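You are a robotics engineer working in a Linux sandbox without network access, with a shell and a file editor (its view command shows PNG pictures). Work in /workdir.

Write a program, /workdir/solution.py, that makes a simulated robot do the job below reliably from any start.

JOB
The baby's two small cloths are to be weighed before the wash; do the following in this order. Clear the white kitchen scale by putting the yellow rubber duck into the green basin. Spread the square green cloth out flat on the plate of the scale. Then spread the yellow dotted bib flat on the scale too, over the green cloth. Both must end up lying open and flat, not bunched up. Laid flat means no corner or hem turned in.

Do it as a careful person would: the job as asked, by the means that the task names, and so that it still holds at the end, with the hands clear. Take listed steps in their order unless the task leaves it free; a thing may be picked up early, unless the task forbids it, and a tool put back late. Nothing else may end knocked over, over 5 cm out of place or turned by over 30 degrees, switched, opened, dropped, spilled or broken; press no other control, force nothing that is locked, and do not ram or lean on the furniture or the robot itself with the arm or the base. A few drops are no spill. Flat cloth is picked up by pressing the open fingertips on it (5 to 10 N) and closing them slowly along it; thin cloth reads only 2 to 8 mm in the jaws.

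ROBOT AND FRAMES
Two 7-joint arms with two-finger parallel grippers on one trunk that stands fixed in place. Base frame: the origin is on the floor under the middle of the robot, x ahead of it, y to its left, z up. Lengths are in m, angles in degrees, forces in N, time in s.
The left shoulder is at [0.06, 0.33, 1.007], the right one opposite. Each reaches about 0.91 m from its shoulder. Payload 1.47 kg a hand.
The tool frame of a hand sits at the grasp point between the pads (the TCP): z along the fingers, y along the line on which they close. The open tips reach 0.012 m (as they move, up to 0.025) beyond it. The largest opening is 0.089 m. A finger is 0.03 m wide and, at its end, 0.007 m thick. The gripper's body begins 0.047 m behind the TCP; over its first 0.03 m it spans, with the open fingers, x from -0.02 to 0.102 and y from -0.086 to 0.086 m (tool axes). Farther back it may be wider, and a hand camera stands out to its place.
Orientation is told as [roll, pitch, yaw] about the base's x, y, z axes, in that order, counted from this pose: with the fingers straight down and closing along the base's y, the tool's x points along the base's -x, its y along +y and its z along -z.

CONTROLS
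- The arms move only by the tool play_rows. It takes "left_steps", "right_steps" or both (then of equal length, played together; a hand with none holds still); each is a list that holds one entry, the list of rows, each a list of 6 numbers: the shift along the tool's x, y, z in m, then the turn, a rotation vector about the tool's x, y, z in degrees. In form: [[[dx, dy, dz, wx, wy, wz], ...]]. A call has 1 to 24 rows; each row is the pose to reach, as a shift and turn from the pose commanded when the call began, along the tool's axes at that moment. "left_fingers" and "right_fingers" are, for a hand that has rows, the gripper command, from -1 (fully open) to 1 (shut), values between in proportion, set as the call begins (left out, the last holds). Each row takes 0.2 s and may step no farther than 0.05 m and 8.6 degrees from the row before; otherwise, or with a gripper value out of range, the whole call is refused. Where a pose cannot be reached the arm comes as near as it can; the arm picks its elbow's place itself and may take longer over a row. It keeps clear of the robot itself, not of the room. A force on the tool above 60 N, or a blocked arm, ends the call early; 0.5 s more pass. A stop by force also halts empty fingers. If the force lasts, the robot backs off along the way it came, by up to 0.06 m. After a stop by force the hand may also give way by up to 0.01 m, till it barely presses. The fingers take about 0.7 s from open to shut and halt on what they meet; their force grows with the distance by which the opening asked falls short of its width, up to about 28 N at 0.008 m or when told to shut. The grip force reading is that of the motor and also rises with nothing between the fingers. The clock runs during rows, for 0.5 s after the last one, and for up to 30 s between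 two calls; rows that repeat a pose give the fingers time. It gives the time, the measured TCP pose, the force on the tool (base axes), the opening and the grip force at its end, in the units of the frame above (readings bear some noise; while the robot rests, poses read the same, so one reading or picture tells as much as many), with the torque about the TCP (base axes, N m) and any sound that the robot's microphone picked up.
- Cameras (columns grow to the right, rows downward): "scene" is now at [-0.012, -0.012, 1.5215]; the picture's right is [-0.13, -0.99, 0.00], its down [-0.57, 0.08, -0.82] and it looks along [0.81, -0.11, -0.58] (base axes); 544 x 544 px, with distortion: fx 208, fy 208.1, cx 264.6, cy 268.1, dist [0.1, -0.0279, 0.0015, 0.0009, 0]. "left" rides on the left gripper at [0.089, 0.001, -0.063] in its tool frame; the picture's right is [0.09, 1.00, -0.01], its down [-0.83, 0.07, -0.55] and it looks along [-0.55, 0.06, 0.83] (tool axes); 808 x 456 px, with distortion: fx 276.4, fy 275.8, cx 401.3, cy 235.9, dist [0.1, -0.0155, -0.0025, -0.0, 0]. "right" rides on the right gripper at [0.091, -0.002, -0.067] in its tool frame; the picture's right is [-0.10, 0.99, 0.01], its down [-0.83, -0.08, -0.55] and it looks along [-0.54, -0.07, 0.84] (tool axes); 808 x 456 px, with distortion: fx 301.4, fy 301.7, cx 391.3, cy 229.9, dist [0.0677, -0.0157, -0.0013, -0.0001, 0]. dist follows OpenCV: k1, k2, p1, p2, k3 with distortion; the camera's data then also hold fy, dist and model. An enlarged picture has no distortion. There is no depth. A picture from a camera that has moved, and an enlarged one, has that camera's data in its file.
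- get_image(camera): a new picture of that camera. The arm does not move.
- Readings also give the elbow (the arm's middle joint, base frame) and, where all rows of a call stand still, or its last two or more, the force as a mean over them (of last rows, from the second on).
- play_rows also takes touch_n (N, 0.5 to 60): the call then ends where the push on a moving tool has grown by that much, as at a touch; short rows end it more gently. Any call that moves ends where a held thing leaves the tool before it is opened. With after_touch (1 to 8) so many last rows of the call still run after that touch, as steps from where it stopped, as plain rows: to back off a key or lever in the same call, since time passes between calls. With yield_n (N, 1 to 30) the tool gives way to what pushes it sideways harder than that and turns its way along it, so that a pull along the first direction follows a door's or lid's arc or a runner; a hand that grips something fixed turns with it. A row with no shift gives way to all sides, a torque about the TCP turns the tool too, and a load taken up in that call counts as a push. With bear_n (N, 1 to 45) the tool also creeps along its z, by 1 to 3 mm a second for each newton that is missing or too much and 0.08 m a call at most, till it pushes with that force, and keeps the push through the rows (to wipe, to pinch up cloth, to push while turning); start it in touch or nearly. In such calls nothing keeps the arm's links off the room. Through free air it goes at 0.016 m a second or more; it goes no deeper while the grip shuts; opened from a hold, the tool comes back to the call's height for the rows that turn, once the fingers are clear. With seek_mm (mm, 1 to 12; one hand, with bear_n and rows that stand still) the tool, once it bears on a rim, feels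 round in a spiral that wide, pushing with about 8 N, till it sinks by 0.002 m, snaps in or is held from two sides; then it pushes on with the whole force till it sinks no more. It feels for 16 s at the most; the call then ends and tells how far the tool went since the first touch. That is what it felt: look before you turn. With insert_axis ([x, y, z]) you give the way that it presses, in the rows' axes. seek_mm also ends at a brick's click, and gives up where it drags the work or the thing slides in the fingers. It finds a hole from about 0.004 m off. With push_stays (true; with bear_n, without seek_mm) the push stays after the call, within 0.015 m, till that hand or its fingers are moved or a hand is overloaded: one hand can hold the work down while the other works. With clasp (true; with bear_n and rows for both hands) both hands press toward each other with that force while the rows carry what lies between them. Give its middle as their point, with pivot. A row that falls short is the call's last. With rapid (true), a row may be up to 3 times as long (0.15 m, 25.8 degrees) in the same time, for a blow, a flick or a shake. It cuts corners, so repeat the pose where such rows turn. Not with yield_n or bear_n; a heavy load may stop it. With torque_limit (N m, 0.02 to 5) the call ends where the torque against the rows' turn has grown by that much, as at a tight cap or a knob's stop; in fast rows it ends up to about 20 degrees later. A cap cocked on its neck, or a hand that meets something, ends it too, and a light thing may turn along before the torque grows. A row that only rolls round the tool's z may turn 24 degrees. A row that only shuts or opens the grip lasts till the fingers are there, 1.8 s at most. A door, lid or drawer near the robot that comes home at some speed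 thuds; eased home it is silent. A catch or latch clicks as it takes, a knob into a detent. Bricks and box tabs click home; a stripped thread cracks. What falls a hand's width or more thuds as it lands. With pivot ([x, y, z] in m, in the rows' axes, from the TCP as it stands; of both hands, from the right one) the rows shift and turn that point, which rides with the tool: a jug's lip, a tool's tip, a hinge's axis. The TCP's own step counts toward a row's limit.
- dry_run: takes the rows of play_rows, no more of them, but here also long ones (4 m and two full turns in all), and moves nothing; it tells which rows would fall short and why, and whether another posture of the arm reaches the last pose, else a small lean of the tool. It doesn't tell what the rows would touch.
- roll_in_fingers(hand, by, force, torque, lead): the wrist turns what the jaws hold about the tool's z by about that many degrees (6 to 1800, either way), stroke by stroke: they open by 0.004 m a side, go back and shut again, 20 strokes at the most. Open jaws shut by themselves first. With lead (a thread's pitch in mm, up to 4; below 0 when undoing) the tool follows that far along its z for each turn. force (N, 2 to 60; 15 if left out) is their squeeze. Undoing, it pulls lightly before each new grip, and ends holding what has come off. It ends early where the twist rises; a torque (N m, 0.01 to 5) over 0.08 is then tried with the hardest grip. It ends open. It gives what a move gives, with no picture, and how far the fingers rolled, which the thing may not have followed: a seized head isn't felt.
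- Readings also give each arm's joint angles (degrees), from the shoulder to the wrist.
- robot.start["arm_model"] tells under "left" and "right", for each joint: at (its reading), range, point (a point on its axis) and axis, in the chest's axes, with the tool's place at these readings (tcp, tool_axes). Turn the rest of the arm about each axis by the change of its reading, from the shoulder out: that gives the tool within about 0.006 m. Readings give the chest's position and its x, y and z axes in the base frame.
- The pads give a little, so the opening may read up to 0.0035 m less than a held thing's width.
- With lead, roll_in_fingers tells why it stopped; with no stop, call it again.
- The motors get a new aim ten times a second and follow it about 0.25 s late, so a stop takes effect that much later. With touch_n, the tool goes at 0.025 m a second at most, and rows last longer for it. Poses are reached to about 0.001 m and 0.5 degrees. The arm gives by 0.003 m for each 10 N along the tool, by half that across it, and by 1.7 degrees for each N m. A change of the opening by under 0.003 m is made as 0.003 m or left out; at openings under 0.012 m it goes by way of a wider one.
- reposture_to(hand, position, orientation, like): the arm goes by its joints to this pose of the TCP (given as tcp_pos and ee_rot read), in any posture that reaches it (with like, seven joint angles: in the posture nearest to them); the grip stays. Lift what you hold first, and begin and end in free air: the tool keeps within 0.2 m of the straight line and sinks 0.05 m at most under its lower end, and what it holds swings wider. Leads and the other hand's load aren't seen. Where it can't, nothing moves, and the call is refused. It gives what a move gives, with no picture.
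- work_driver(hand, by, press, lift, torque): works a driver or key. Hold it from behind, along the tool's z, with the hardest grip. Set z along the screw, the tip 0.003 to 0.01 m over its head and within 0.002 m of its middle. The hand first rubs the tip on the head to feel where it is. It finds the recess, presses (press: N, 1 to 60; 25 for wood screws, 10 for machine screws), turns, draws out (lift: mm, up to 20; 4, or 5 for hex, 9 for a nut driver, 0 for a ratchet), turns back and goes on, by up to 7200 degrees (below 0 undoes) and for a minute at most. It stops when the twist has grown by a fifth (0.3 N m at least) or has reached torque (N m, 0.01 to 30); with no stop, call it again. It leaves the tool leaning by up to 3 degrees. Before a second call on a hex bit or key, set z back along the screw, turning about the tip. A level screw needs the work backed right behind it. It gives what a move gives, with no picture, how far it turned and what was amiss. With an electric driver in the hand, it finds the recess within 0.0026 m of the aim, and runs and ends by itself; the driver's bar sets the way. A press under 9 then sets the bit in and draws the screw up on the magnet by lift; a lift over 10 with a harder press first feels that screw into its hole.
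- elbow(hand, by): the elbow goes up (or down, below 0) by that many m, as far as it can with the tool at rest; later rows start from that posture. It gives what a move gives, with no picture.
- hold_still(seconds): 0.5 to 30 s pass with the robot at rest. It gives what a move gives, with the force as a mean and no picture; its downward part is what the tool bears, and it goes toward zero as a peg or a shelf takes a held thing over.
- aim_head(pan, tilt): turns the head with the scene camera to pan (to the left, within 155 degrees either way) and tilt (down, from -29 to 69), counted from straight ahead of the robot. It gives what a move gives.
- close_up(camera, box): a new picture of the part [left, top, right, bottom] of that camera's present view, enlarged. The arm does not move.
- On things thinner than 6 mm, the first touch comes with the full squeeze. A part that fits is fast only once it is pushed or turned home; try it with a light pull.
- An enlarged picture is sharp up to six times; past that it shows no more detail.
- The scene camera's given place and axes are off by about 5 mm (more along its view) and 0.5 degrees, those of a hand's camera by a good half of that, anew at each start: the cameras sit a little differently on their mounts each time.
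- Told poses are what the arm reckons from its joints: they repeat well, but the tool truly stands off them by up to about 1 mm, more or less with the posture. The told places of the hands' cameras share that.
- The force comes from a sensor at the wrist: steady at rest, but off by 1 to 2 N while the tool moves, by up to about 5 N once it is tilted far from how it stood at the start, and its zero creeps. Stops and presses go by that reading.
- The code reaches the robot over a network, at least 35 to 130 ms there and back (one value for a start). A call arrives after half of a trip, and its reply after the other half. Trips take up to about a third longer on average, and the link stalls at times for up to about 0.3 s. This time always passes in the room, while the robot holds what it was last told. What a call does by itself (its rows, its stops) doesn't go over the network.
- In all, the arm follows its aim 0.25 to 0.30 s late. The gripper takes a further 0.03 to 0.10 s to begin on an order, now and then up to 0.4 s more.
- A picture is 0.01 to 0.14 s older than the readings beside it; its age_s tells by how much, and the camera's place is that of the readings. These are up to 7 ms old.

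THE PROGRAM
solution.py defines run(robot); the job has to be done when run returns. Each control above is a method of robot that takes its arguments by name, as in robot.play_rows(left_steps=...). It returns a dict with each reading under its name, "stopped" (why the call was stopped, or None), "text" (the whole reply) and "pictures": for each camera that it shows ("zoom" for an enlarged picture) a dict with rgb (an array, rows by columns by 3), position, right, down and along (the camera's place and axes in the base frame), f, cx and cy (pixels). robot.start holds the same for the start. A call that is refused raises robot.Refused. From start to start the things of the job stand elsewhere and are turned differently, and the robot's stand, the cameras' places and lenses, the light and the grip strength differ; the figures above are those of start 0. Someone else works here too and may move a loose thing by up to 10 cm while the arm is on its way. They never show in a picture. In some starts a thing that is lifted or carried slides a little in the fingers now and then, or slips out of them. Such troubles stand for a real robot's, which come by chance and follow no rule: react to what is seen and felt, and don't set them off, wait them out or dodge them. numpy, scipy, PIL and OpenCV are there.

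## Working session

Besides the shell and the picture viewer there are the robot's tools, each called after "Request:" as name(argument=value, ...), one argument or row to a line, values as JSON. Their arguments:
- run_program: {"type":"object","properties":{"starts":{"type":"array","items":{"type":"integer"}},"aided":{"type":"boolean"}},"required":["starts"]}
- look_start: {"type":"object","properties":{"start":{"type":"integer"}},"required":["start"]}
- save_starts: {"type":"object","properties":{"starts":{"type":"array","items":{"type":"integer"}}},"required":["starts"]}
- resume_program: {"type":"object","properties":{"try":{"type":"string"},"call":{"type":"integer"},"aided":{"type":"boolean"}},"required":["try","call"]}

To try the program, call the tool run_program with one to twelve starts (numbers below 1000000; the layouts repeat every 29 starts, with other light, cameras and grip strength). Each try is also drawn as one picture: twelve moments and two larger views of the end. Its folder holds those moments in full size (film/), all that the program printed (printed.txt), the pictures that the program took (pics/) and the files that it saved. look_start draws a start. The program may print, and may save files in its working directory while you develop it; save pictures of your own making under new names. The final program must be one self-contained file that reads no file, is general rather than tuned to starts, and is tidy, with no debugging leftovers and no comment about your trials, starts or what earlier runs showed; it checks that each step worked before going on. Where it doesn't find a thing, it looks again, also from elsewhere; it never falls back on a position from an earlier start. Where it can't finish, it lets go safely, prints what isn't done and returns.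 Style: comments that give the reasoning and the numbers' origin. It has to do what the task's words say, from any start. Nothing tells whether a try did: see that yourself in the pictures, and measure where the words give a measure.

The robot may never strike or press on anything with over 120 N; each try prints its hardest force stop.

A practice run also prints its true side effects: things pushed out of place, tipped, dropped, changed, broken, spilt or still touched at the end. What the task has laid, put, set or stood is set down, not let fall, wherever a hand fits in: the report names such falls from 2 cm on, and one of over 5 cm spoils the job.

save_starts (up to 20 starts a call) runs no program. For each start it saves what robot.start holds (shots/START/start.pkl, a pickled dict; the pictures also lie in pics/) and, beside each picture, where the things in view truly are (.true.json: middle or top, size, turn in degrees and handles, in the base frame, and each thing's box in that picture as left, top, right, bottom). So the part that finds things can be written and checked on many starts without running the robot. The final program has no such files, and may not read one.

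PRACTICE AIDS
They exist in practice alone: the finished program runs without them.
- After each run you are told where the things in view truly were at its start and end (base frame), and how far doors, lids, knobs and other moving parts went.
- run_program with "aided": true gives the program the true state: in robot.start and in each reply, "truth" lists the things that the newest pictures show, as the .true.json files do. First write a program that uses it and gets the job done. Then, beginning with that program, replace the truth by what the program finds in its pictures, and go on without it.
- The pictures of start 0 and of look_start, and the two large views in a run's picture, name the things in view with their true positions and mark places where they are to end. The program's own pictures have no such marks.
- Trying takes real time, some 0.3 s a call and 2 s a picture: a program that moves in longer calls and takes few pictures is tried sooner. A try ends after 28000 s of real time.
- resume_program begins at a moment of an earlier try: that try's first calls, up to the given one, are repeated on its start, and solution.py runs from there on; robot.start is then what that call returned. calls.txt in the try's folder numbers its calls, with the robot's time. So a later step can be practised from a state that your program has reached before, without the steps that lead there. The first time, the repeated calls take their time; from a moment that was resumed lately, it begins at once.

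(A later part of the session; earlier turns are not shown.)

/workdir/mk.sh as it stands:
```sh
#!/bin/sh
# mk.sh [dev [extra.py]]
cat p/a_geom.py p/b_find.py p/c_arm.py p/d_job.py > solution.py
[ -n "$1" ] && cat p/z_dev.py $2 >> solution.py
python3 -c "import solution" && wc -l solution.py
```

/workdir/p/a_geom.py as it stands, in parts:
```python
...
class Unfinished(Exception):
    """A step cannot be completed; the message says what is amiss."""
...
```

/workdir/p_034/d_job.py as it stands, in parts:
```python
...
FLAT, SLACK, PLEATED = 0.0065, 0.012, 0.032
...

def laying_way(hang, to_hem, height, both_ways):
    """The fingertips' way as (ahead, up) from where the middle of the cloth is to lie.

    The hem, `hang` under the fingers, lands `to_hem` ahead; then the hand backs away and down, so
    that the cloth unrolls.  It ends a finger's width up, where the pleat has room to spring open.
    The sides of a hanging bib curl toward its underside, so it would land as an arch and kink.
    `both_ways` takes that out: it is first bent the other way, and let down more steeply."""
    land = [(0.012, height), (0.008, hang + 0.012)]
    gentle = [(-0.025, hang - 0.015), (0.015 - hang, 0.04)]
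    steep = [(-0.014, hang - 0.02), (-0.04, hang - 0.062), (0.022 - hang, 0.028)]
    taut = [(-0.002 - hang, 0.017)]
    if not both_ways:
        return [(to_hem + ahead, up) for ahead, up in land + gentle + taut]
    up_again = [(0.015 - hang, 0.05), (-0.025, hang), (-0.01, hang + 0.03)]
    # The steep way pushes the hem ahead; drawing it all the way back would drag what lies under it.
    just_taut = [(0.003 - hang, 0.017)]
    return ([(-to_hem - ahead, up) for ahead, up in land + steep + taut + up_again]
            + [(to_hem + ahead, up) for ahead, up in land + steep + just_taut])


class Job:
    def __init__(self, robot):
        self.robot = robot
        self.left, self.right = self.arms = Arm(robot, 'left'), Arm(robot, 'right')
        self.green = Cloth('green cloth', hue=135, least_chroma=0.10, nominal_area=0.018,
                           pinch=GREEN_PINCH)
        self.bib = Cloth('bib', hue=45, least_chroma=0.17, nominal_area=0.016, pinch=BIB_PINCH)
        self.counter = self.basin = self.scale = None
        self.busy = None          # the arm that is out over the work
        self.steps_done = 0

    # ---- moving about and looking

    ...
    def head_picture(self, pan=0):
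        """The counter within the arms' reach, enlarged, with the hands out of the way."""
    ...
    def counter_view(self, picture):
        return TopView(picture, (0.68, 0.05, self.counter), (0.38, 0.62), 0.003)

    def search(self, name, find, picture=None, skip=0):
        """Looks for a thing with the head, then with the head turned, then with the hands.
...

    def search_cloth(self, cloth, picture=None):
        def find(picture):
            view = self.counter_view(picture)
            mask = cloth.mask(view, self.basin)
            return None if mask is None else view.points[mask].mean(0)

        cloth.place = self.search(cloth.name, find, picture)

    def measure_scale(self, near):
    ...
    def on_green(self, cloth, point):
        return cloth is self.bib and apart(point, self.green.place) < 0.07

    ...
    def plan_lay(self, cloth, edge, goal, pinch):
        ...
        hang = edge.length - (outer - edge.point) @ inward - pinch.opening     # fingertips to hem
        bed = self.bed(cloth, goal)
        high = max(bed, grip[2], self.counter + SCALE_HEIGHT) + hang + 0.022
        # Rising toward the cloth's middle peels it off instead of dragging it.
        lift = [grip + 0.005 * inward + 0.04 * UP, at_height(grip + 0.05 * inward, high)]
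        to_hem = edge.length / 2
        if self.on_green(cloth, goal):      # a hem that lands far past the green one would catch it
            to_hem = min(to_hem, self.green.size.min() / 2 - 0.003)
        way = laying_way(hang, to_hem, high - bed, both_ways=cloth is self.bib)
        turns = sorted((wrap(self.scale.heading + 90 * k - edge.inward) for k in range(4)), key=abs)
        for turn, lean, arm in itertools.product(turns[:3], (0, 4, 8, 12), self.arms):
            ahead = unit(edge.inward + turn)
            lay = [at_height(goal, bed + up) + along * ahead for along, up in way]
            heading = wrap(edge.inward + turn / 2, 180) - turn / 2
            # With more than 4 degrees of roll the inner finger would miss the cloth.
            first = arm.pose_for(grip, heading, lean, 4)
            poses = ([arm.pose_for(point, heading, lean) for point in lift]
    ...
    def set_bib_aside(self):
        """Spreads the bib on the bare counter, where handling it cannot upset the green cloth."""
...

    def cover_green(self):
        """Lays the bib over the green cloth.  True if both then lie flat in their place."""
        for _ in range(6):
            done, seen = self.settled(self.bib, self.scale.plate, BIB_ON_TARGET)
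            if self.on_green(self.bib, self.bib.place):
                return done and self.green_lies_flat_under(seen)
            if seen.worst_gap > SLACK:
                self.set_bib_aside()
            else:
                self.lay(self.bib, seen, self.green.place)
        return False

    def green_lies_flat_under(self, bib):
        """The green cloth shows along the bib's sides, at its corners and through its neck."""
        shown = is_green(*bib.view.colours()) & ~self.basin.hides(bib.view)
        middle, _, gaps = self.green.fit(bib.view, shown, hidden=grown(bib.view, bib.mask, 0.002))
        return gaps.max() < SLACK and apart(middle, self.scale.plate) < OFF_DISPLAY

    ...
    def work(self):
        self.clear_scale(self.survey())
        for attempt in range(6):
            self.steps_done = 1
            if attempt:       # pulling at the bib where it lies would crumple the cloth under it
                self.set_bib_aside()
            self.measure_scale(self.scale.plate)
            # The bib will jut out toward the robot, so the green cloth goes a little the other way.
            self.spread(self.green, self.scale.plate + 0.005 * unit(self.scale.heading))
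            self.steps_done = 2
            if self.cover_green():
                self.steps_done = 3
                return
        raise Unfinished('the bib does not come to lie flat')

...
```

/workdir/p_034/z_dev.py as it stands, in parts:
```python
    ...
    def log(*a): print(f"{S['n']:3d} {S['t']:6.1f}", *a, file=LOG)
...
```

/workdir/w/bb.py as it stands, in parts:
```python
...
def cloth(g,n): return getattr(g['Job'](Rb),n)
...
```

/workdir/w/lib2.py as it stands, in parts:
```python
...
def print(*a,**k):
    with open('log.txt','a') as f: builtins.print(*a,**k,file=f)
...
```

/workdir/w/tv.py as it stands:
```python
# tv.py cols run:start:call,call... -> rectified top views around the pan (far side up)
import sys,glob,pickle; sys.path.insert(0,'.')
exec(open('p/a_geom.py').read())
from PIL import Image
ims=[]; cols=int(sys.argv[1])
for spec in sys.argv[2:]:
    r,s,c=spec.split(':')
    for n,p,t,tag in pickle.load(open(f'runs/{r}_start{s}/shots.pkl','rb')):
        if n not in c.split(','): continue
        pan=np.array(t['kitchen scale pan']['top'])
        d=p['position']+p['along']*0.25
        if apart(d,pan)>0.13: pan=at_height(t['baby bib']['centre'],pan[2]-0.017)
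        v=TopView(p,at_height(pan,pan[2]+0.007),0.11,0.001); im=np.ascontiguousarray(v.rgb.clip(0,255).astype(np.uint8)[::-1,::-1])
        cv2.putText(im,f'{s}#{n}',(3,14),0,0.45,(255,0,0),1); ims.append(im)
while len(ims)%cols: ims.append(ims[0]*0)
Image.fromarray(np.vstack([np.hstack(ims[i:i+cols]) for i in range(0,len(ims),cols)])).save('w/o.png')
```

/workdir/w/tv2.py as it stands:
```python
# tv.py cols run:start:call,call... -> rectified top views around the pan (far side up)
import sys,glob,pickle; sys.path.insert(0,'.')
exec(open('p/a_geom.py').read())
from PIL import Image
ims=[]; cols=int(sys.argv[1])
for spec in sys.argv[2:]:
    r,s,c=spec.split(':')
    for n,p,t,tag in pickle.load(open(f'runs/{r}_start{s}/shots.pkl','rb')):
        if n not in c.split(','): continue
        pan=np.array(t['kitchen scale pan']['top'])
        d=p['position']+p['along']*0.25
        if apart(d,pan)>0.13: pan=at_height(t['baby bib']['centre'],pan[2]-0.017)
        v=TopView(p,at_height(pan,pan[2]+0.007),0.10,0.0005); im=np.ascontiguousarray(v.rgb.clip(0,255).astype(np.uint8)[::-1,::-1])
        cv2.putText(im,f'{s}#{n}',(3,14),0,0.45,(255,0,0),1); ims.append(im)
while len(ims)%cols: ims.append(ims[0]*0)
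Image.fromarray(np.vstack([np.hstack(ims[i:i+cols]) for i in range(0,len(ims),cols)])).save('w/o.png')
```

Request:
run_program(
  starts=[7008,9,10],
  aided=true,
)

```text
start 7008: the program ran to its end; ended at 885 s after 411 calls; force stops 0; side effects: none; picture: runs/036_start7008/film.png
truly, at the start (base frame, m): rubber duck middle [0.506, -0.022, 0.831], turned -93.0 degrees; drip basin middle [0.464, -0.252, 0.826], turned -95.0 degrees; wiping cloth middle [0.683, -0.021, 0.781], its own corners [[0.624, 0.057, 0.781], [0.609, -0.076, 0.781], [0.739, -0.095, 0.783], [0.755, 0.037, 0.781]], 100% lying open; kitchen scale pan top [0.506, -0.022, 0.795], turned -93.0 degrees; baby bib middle [0.693, 0.144, 0.781], its own corners [[0.631, 0.198, 0.781], [0.633, 0.095, 0.781], [0.758, 0.091, 0.781], [0.756, 0.194, 0.781]], 100% lying open; kitchen scale tare button middle [0.403, -0.07, 0.796], slid to -0.0 (shut 0.0, open 0.002); baby clothes washer timer middle [0.65, -0.326, 0.816], turned to 0.0 degrees (shut 0.0, open 270.0); kitchen scale middle [0.489, -0.021, 0.786], turned -93.0 degrees; baby clothes washer lid middle [0.8, -0.332, 1.029], turned to -0.0 degrees (shut 0.0, open 100.0)
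truly, at the end (base frame, m): rubber duck middle [0.465, -0.243, 0.818], turned -93.0 degrees; drip basin middle [0.464, -0.252, 0.826], turned -95.0 degrees; wiping cloth middle [0.503, 0.169, 0.784], its own corners [[0.411, 0.196, 0.78], [0.52, 0.136, 0.782], [0.588, 0.159, 0.782], [0.535, 0.195, 0.78]], 63% lying open; kitchen scale pan top [0.506, -0.022, 0.795], turned -93.0 degrees; baby bib middle [0.494, 0.18, 0.789], its own corners [[0.437, 0.231, 0.781], [0.436, 0.135, 0.781], [0.555, 0.128, 0.786], [0.556, 0.222, 0.78]], 99% lying open; baby clothes washer timer middle [0.65, -0.326, 0.816], turned to 0.0 degrees (shut 0.0, open 270.0); teething ring middle [0.673, 0.398, 0.784]; folded glasses middle [0.708, 0.532, 0.798], turned -92.0 degrees; baby clothes washer lid middle [0.8, -0.332, 1.029], turned to -0.0 degrees (shut 0.0, open 100.0); heated roller middle [0.69, 0.244, 0.807], turned -126.0 degrees; heated roller middle [0.743, 0.318, 0.807], turned -92.0 degrees; kitchen scale tare button middle [0.403, -0.07, 0.796], slid to -0.0 (shut 0.0, open 0.002)
truly, parts that move: kitchen scale tare button slides from 0 (shut) to 2 (open) mm: -0 at the start, -0 to -0 on the way, -0 at the end; baby clothes washer timer turns from 0 (shut) to 270 (open) degrees: 0 at the start, 0 to 0 on the way, 0 at the end; baby clothes washer lid turns from 0 (shut) to 100 (open) degrees: -0 at the start, -0 to -0 on the way, -0 at the end; roller heater switch turns from 0 (shut) to 18 (open) degrees: -0 at the start, -0 to -0 on the way, -0 at the end; top right drawer unit drawer slides from 0 (shut) to 478 (open) mm: 0 at the start, 0 to 0 on the way, 0 at the end; second right drawer unit drawer slides from 0 (shut) to 478 (open) mm: 0 at the start, 0 to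 0 on the way, 0 at the end; ultrasonic cleaner start button slides from 0 (shut) to 4 (open) mm: -0 at the start, -0 to -0 on the way, -0 at the end

start 9: the program ran to its end; ended at 983 s after 437 calls; force stops 0; side effects: none; picture: runs/036_start9/film.png
truly, at the start (base frame, m): rubber duck middle [0.599, -0.046, 0.803], turned -77.0 degrees; drip basin middle [0.597, -0.302, 0.798], turned -106.0 degrees; wiping cloth middle [0.792, -0.048, 0.754], its own corners [[0.732, 0.024, 0.754], [0.723, -0.105, 0.755], [0.85, -0.118, 0.756], [0.859, 0.01, 0.754]], 100% lying open; kitchen scale pan top [0.599, -0.046, 0.768], turned -77.0 degrees; baby bib middle [0.794, 0.111, 0.754], its own corners [[0.732, 0.16, 0.754], [0.738, 0.061, 0.754], [0.859, 0.063, 0.754], [0.853, 0.162, 0.754]], 100% lying open; kitchen scale tare button middle [0.517, -0.118, 0.769], slid to -0.0 (shut 0.0, open 0.002); kitchen scale middle [0.583, -0.05, 0.76], turned -77.0 degrees
truly, at the end (base frame, m): rubber duck middle [0.596, -0.295, 0.79], turned -77.0 degrees; drip basin middle [0.597, -0.302, 0.798], turned -106.0 degrees; wiping cloth middle [0.609, -0.044, 0.771], its own corners [[0.523, -0.005, 0.771], [0.57, -0.124, 0.771], [0.688, -0.082, 0.774], [0.643, 0.037, 0.773]], 100% lying open; kitchen scale pan top [0.599, -0.046, 0.768], turned -77.0 degrees; baby bib middle [0.598, -0.044, 0.776], its own corners [[0.53, -0.007, 0.777], [0.554, -0.104, 0.775], [0.669, -0.073, 0.776], [0.647, 0.012, 0.776]], 100% lying open; kitchen scale tare button middle [0.517, -0.118, 0.769], slid to -0.0 (shut 0.0, open 0.002); baby clothes washer timer middle [0.774, -0.344, 0.789], turned to 0.0 degrees (shut 0.0, open 270.0)
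truly, parts that move: kitchen scale tare button slides from 0 (shut) to 2 (open) mm: -0 at the start, -0 to -0 on the way, -0 at the end; baby clothes washer timer turns from 0 (shut) to 270 (open) degrees: 0 at the start, 0 to 0 on the way, 0 at the end; roller heater switch turns from 0 (shut) to 18 (open) degrees: -0 at the start, -0 to -0 on the way, -0 at the end; baby clothes washer lid turns from 0 (shut) to 100 (open) degrees: -0 at the start, -0 to -0 on the way, -0 at the end; top right drawer unit drawer slides from 0 (shut) to 462 (open) mm: 0 at the start, 0 to 0 on the way, 0 at the end; second right drawer unit drawer slides from 0 (shut) to 462 (open) mm: 0 at the start, 0 to 0 on the way, 0 at the end; third right drawer unit drawer slides from 0 (shut) to 462 (open) mm: 0 at the start, 0 to 0 on the way, 0 at the end; ultrasonic cleaner start button slides from 0 (shut) to 4 (open) mm: -0 at the start, -0 to -0 on the way, -0 at the end

start 10: the program ran to its end; ended at 1317 s after 584 calls; force stops 0; side effects: none; picture: runs/036_start10/film.png
truly, at the start (base frame, m): rubber duck middle [0.482, 0.062, 0.819], turned -66.0 degrees; drip basin middle [0.521, -0.191, 0.813], turned -75.0 degrees; wiping cloth middle [0.669, 0.068, 0.769], its own corners [[0.601, 0.135, 0.769], [0.603, 0.005, 0.769], [0.733, 0.003, 0.771], [0.731, 0.133, 0.769]], 100% lying open; kitchen scale pan top [0.482, 0.062, 0.783], turned -66.0 degrees; baby bib middle [0.656, 0.229, 0.769], its own corners [[0.589, 0.274, 0.769], [0.604, 0.174, 0.769], [0.726, 0.186, 0.769], [0.711, 0.286, 0.769]], 100% lying open; kitchen scale middle [0.466, 0.056, 0.774], turned -66.0 degrees; kitchen scale tare button middle [0.413, -0.025, 0.784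], slid to -0.0 (shut 0.0, open 0.002); heated roller middle [0.672, 0.325, 0.794], turned -93.0 degrees
truly, at the end (base frame, m): rubber duck middle [0.52, -0.183, 0.805], turned -66.0 degrees; drip basin middle [0.522, -0.191, 0.813], turned -75.0 degrees; wiping cloth middle [0.475, 0.062, 0.786], its own corners [[0.387, 0.095, 0.786], [0.441, -0.022, 0.786], [0.56, 0.028, 0.788], [0.505, 0.146, 0.786]], 100% lying open; kitchen scale pan top [0.482, 0.062, 0.783], turned -66.0 degrees; baby bib middle [0.469, 0.065, 0.793], its own corners [[0.398, 0.097, 0.792], [0.427, 0.005, 0.797], [0.542, 0.039, 0.791], [0.514, 0.127, 0.791]], 99% lying open; teething ring middle [0.603, 0.473, 0.772]; heated roller middle [0.681, 0.405, 0.794], turned -85.0 degrees; heated roller middle [0.672, 0.325, 0.794], turned -93.0 degrees; folded glasses middle [0.619, 0.608, 0.785], turned -85.0 degrees; baby clothes washer timer middle [0.676, -0.232, 0.804], turned to 0.0 degrees (shut 0.0, open 270.0); ultrasonic cleaner start button middle [0.702, 0.573, 0.796], slid to -0.0 (shut 0.0, open 0.004); heated roller middle [0.782, 0.419, 0.846], turned -85.0 degrees; heated roller middle [0.789, 0.348, 0.846], turned -85.0 degrees
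truly, parts that move: kitchen scale tare button slides from 0 (shut) to 2 (open) mm: -0 at the start, -0 to -0 on the way, -0 at the end; ultrasonic cleaner start button slides from 0 (shut) to 4 (open) mm: -0 at the start, -0 to -0 on the way, -0 at the end; baby clothes washer timer turns from 0 (shut) to 270 (open) degrees: 0 at the start, 0 to 0 on the way, 0 at the end; roller heater switch turns from 0 (shut) to 18 (open) degrees: -0 at the start, -0 to -0 on the way, -0 at the end; baby clothes washer lid turns from 0 (shut) to 100 (open) degrees: -0 at the start, -0 to -0 on the way, -0 at the end; top right drawer unit drawer slides from 0 (shut) to 468 (open) mm: 0 at the start, 0 to 0 on the way, 0 at the end; second right drawer unit drawer slides from 0 (shut) to 468 (open) mm: 0 at the start, 0 to 0 on the way, 0 at the end
```

```bash
cd /workdir && cat > w/var.py <<'E'
import sys,glob,re
spec=[]
for f in sorted(glob.glob(f'runs/{sys.argv[1]}_*/log.txt')):
    s=f.split('start')[1].split('/')[0]; o=[]; last=''
    for l in open(f):
        if ' look_at ' in l: last=l
        if ' VAR ' in l:
            t=re.findall(r'open (\S+) top (\S+) e (\S+)',last); o.append((l.split()[-1],last.split()[0],f"g{re.search(r'worst (\d+)',last)[1]}/{'/'.join(t[-1])}(G{t[0][0]}/{t[0][2]})"))
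        if ' UNF ' in l or 'Traceback' in l: print(s,l.strip())
    o.sort(key=lambda x:x[0]); print(s,' '.join(f'V{a}:{c}' for a,b,c in o)); spec.append(f'{sys.argv[1]}:{s}:'+','.join(b for a,b,c in o))
open('w/spec.txt','w').write(' '.join(spec))
E
python3 w/var.py 036
```

```text
10 V0:g8/1.0/12/-12,-4(G1.0/-8,2) V0:g4/1.0/15/0,-3(G1.0/5,2) V1:g8/1.0/12/-3,-3(G1.0/0,1) V1:g7/1.0/12/-3,-2(G1.0/14,2) V1:g7/1.0/16/-6,-2(G1.0/-16,2) V2:g8/1.0/19/-3,6(G1.0/-0,-0) V2:g6/1.0/18/6,8(G1.0/5,2) V2:g8/0.99/19/-9,9(G1.0/-8,3)
7008 410  882.9 UNF the green cloth is nowhere to be seen
7008 V0:g5/1.0/21/-3,-4(G1.0/-2,-0) V0:g33/0.84/29/5,-21(G1.0/-8,-9) V1:g5/1.0/14/-1,-10(G0.98/-11,-1) V1:g5/1.0/14/-11,-4(G1.0/-11,-0) V1:g7/1.0/14/-6,-1(G1.0/2,10)
9 V0:g9/1.0/18/-16,-6(G1.0/-12,1) V0:g7/1.0/19/-13,-6(G1.0/-10,-3) V1:g6/1.0/15/-2,-5(G1.0/-2,0) V1:g6/1.0/14/-3,-8(G1.0/-2,-3) V1:g5/1.0/15/-0,-6(G1.0/1,-1) V2:g8/1.0/12/-13,4(G1.0/-8,-0) V2:g8/1.0/14/-7,2(G1.0/-0,-1) V2:g7/1.0/13/2,3(G1.0/7,1)
```

```bash
cd /workdir && cat > w/ed.py <<'E'
def sub(f, a, b):
    s = open(f).read(); assert s.count(a) == 1, (f, a, s.count(a)); open(f, 'w').write(s.replace(a, b))
B, D = 'p/b_find.py', 'p/d_job.py'
sub(D, "def laying_way(hang, to_hem, height, both_ways):", "def laying_way(hang, to_hem, height, both_ways, draw):")
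sub(D, '''it is first bent the other way, and let down more steeply."""''',
       '''it is first bent the other way, then let down more steeply with its
    hem `draw` beyond its place, and drawn back."""''')
sub(D, "            + [(to_hem + ahead, up) for ahead, up in land + steep + just_taut])",
       "            + [(to_hem + draw + ahead, up) for ahead, up in land + steep] + [just_taut])")
sub(D, "    just_taut = [(0.003 - hang, 0.017)]", "    just_taut = (to_hem + 0.003 - hang, 0.017)")
sub(D, "both_ways=cloth is self.bib)", "both_ways=cloth is self.bib, draw=self.draw)")
sub(D, '''        self.steps_done = 0

''', '''        self.draw = 0.0           # how far the bib is drawn over its bed as it is laid
        self.steps_done = 0

''')
sub(D, '''    def search_cloth(self, cloth, picture=None):
        def find(picture):
            view = self.counter_view(picture)
            mask = cloth.mask(view, self.basin)
            return None if mask is None else view.points[mask].mean(0)

        cloth.place = self.search(cloth.name, find, picture)
''', '''    def spot_cloth(self, cloth, picture):
        view = self.counter_view(picture)
        mask = cloth.mask(view, self.basin)
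        return None if mask is None else view.points[mask].mean(0)

    def search_cloth(self, cloth, picture=None):
        cloth.place = self.search(cloth.name, lambda p: self.spot_cloth(cloth, p), picture)
''')
sub(D, '''    def cover_green(self):''', '''    def uncover_green(self):
        """Takes the bib off.  If the green cloth does not show then, it has come along under it."""
        for _ in range(4):
            self.set_bib_aside()
            place = self.spot_cloth(self.green, self.head_picture())
            self.green.place = self.bib.place if place is None else place
            if not self.on_green(self.bib, self.bib.place):
                return
        raise Unfinished('the green cloth does not come to light under the bib')

    def cover_green(self):''')
sub(D, '''                return done and self.green_lies_flat_under(seen)
''', '''                # A draw of about the neck band's width unrolls a buckled hem.  It may also drag
                # the green cloth along, so it is kept for a bib that has come down creased.
                self.draw = 0.0 if seen.worst_gap < SLACK else 0.014
                return done and self.green_lies_flat_under(seen)
''')
sub(D, '''would crumple the cloth under it
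                self.set_bib_aside()''', '''would crumple the cloth under it
                self.uncover_green()''')
E
python3 w/ed.py; awk 'length>100{print FILENAME": "FNR": "length}' p/[a-d]_*.py; ./mk.sh dev w/x2.py; cat w/x2.py
```

```text
1174 solution.py
def experiment(robot, log, T):
    j = Job(robot)
    try:
        j.work(); j.set_bib_aside(); j.clear_scale = lambda d: None; j.survey = lambda: None; j.work()
    except Unfinished as e: log('UNF', e)
    j.withdraw()
```

```bash
cd /workdir && python3 - <<'E'
f='p/d_job.py'; s=open(f).read()
a="        raise Unfinished('the green cloth does not come to light under the bib')\n"
assert a in s
open(f,'w').write(s.replace(a,"        self.search_cloth(self.green)\n"))
E
./mk.sh dev; sed -n '/^def laying_way/,/^class Job/p' p/d_job.py
```

```text
1168 solution.py
def laying_way(hang, to_hem, height, both_ways, draw):
    """The fingertips' way as (ahead, up) from where the middle of the cloth is to lie.

    The hem, `hang` under the fingers, lands `to_hem` ahead; then the hand backs away and down, so
    that the cloth unrolls.  It ends a finger's width up, where the pleat has room to spring open.
    The sides of a hanging bib curl toward its underside, so it would land as an arch and kink.
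    `both_ways` takes that out: it is first bent the other way, then let down more steeply with its
    hem `draw` beyond its place, and drawn back."""
    land = [(0.012, height), (0.008, hang + 0.012)]
    gentle = [(-0.025, hang - 0.015), (0.015 - hang, 0.04)]
    steep = [(-0.014, hang - 0.02), (-0.04, hang - 0.062), (0.022 - hang, 0.028)]
    taut = [(-0.002 - hang, 0.017)]
    if not both_ways:
        return [(to_hem + ahead, up) for ahead, up in land + gentle + taut]
    up_again = [(0.015 - hang, 0.05), (-0.025, hang), (-0.01, hang + 0.03)]
    # The steep way pushes the hem ahead; drawing it all the way back would drag what lies under it.
    just_taut = (to_hem + 0.003 - hang, 0.017)
    return ([(-to_hem - ahead, up) for ahead, up in land + steep + taut + up_again]
            + [(to_hem + draw + ahead, up) for ahead, up in land + steep] + [just_taut])


class Job:
```

Request:
run_program(
  starts=[7008,9],
  aided=true,
)

```text
start 7008: the program ran to its end; ended at 209 s after 106 calls; force stops 0; side effects: none; picture: runs/037_start7008/film.png
truly, at the start (base frame, m): rubber duck middle [0.506, -0.022, 0.831], turned -93.0 degrees; drip basin middle [0.464, -0.252, 0.826], turned -95.0 degrees; wiping cloth middle [0.683, -0.021, 0.781], its own corners [[0.624, 0.057, 0.781], [0.609, -0.076, 0.781], [0.739, -0.095, 0.783], [0.755, 0.037, 0.781]], 100% lying open; kitchen scale pan top [0.506, -0.022, 0.795], turned -93.0 degrees; baby bib middle [0.693, 0.144, 0.781], its own corners [[0.631, 0.198, 0.781], [0.633, 0.095, 0.781], [0.758, 0.091, 0.781], [0.756, 0.194, 0.781]], 100% lying open; kitchen scale tare button middle [0.403, -0.07, 0.796], slid to -0.0 (shut 0.0, open 0.002); baby clothes washer timer middle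 [0.65, -0.326, 0.816], turned to 0.0 degrees (shut 0.0, open 270.0); kitchen scale middle [0.489, -0.021, 0.786], turned -93.0 degrees; baby clothes washer lid middle [0.8, -0.332, 1.029], turned to -0.0 degrees (shut 0.0, open 100.0)
truly, at the end (base frame, m): rubber duck middle [0.465, -0.245, 0.818], turned -93.0 degrees; drip basin middle [0.464, -0.252, 0.826], turned -95.0 degrees; wiping cloth middle [0.495, -0.027, 0.798], its own corners [[0.434, 0.047, 0.798], [0.423, -0.084, 0.798], [0.552, -0.096, 0.8], [0.562, 0.034, 0.798]], 100% lying open; kitchen scale pan top [0.506, -0.022, 0.795], turned -93.0 degrees; baby bib middle [0.492, -0.032, 0.804], its own corners [[0.439, 0.027, 0.804], [0.434, -0.075, 0.804], [0.538, -0.093, 0.804], [0.561, 0.007, 0.804]], 100% lying open; baby clothes washer timer middle [0.65, -0.326, 0.816], turned to 0.0 degrees (shut 0.0, open 270.0); teething ring middle [0.673, 0.398, 0.784]; folded glasses middle [0.708, 0.532, 0.798], turned -92.0 degrees; baby clothes washer lid middle [0.8, -0.332, 1.029], turned to -0.0 degrees (shut 0.0, open 100.0); heated roller middle [0.69, 0.244, 0.807], turned -126.0 degrees; kitchen scale tare button middle [0.403, -0.07, 0.796], slid to -0.0 (shut 0.0, open 0.002); heated roller middle [0.743, 0.318, 0.807], turned -92.0 degrees
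truly, parts that move: kitchen scale tare button slides from 0 (shut) to 2 (open) mm: -0 at the start, -0 to -0 on the way, -0 at the end; baby clothes washer timer turns from 0 (shut) to 270 (open) degrees: 0 at the start, 0 to 0 on the way, 0 at the end; baby clothes washer lid turns from 0 (shut) to 100 (open) degrees: -0 at the start, -0 to -0 on the way, -0 at the end; roller heater switch turns from 0 (shut) to 18 (open) degrees: -0 at the start, -0 to -0 on the way, -0 at the end; top right drawer unit drawer slides from 0 (shut) to 478 (open) mm: 0 at the start, 0 to 0 on the way, 0 at the end; second right drawer unit drawer slides from 0 (shut) to 478 (open) mm: 0 at the start, 0 to 0 on the way, 0 at the end; ultrasonic cleaner start button slides from 0 (shut) to 4 (open) mm: -0 at the start, -0 to -0 on the way, -0 at the end
Done.

start 9: the program ran to its end; ended at 140 s after 65 calls; force stops 0; side effects: none; picture: runs/037_start9/film.png
truly, at the start (base frame, m): rubber duck middle [0.599, -0.046, 0.803], turned -77.0 degrees; drip basin middle [0.597, -0.302, 0.798], turned -106.0 degrees; wiping cloth middle [0.792, -0.048, 0.754], its own corners [[0.732, 0.024, 0.754], [0.723, -0.105, 0.755], [0.85, -0.118, 0.756], [0.859, 0.01, 0.754]], 100% lying open; kitchen scale pan top [0.599, -0.046, 0.768], turned -77.0 degrees; baby bib middle [0.794, 0.111, 0.754], its own corners [[0.732, 0.16, 0.754], [0.738, 0.061, 0.754], [0.859, 0.063, 0.754], [0.853, 0.162, 0.754]], 100% lying open; kitchen scale tare button middle [0.517, -0.118, 0.769], slid to -0.0 (shut 0.0, open 0.002); kitchen scale middle [0.583, -0.05, 0.76], turned -77.0 degrees
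truly, at the end (base frame, m): rubber duck middle [0.595, -0.295, 0.79], turned -77.0 degrees; drip basin middle [0.597, -0.302, 0.798], turned -106.0 degrees; wiping cloth middle [0.592, -0.045, 0.771], its own corners [[0.514, 0.005, 0.771], [0.543, -0.118, 0.772], [0.663, -0.094, 0.772], [0.639, 0.029, 0.771]], 98% lying open; kitchen scale pan top [0.599, -0.046, 0.768], turned -77.0 degrees; baby bib middle [0.598, -0.05, 0.776], its own corners [[0.532, -0.01, 0.776], [0.549, -0.102, 0.777], [0.666, -0.091, 0.776], [0.65, 0.005, 0.774]], 100% lying open; kitchen scale tare button middle [0.517, -0.118, 0.769], slid to -0.0 (shut 0.0, open 0.002); baby clothes washer timer middle [0.774, -0.344, 0.789], turned to 0.0 degrees (shut 0.0, open 270.0)
truly, parts that move: kitchen scale tare button slides from 0 (shut) to 2 (open) mm: -0 at the start, -0 to -0 on the way, -0 at the end; baby clothes washer timer turns from 0 (shut) to 270 (open) degrees: 0 at the start, 0 to 0 on the way, 0 at the end; roller heater switch turns from 0 (shut) to 18 (open) degrees: -0 at the start, -0 to -0 on the way, -0 at the end; baby clothes washer lid turns from 0 (shut) to 100 (open) degrees: -0 at the start, -0 to -0 on the way, -0 at the end; top right drawer unit drawer slides from 0 (shut) to 462 (open) mm: 0 at the start, 0 to 0 on the way, 0 at the end; second right drawer unit drawer slides from 0 (shut) to 462 (open) mm: 0 at the start, 0 to 0 on the way, 0 at the end; third right drawer unit drawer slides from 0 (shut) to 462 (open) mm: 0 at the start, 0 to 0 on the way, 0 at the end; ultrasonic cleaner start button slides from 0 (shut) to 4 (open) mm: -0 at the start, -0 to -0 on the way, -0 at the end
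Done.
```

```bash
cd /workdir && python3 w/lg.py 037; ./mk.sh
```

```text
7008: dz+2 D G p<l-8 w4.7> #46g:g27/0.85/t22/-1,1 p #54g:g16/0.93/t19/-8,-1 p #62g:g3/1.0/t9/-3,-1 B p<l-1 w4.7> #79b:g11/0.96/t26/-5,-8 p #89b:g19/0.96/t22/-11,-8 p #97b:g12/0.99/t18/-12,-11 p #105b:g9/1.0/t17/-12,-12 OK |
9: dz+3 D G p<r-5 w3.2> #48g:g4/1.0/t6/-3,3 B p<l2 w6.7> #64b:g4/1.0/t13/-1,-3(G0.98) OK |
1117 solution.py
```

```bash
cd /workdir && sed -i 's/0.10,0.0005)/0.09,0.0006)/' w/tv2.py && python3 w/tv2.py 3 037:9:48,64 037:7008:105
```

```text
(no output)
```

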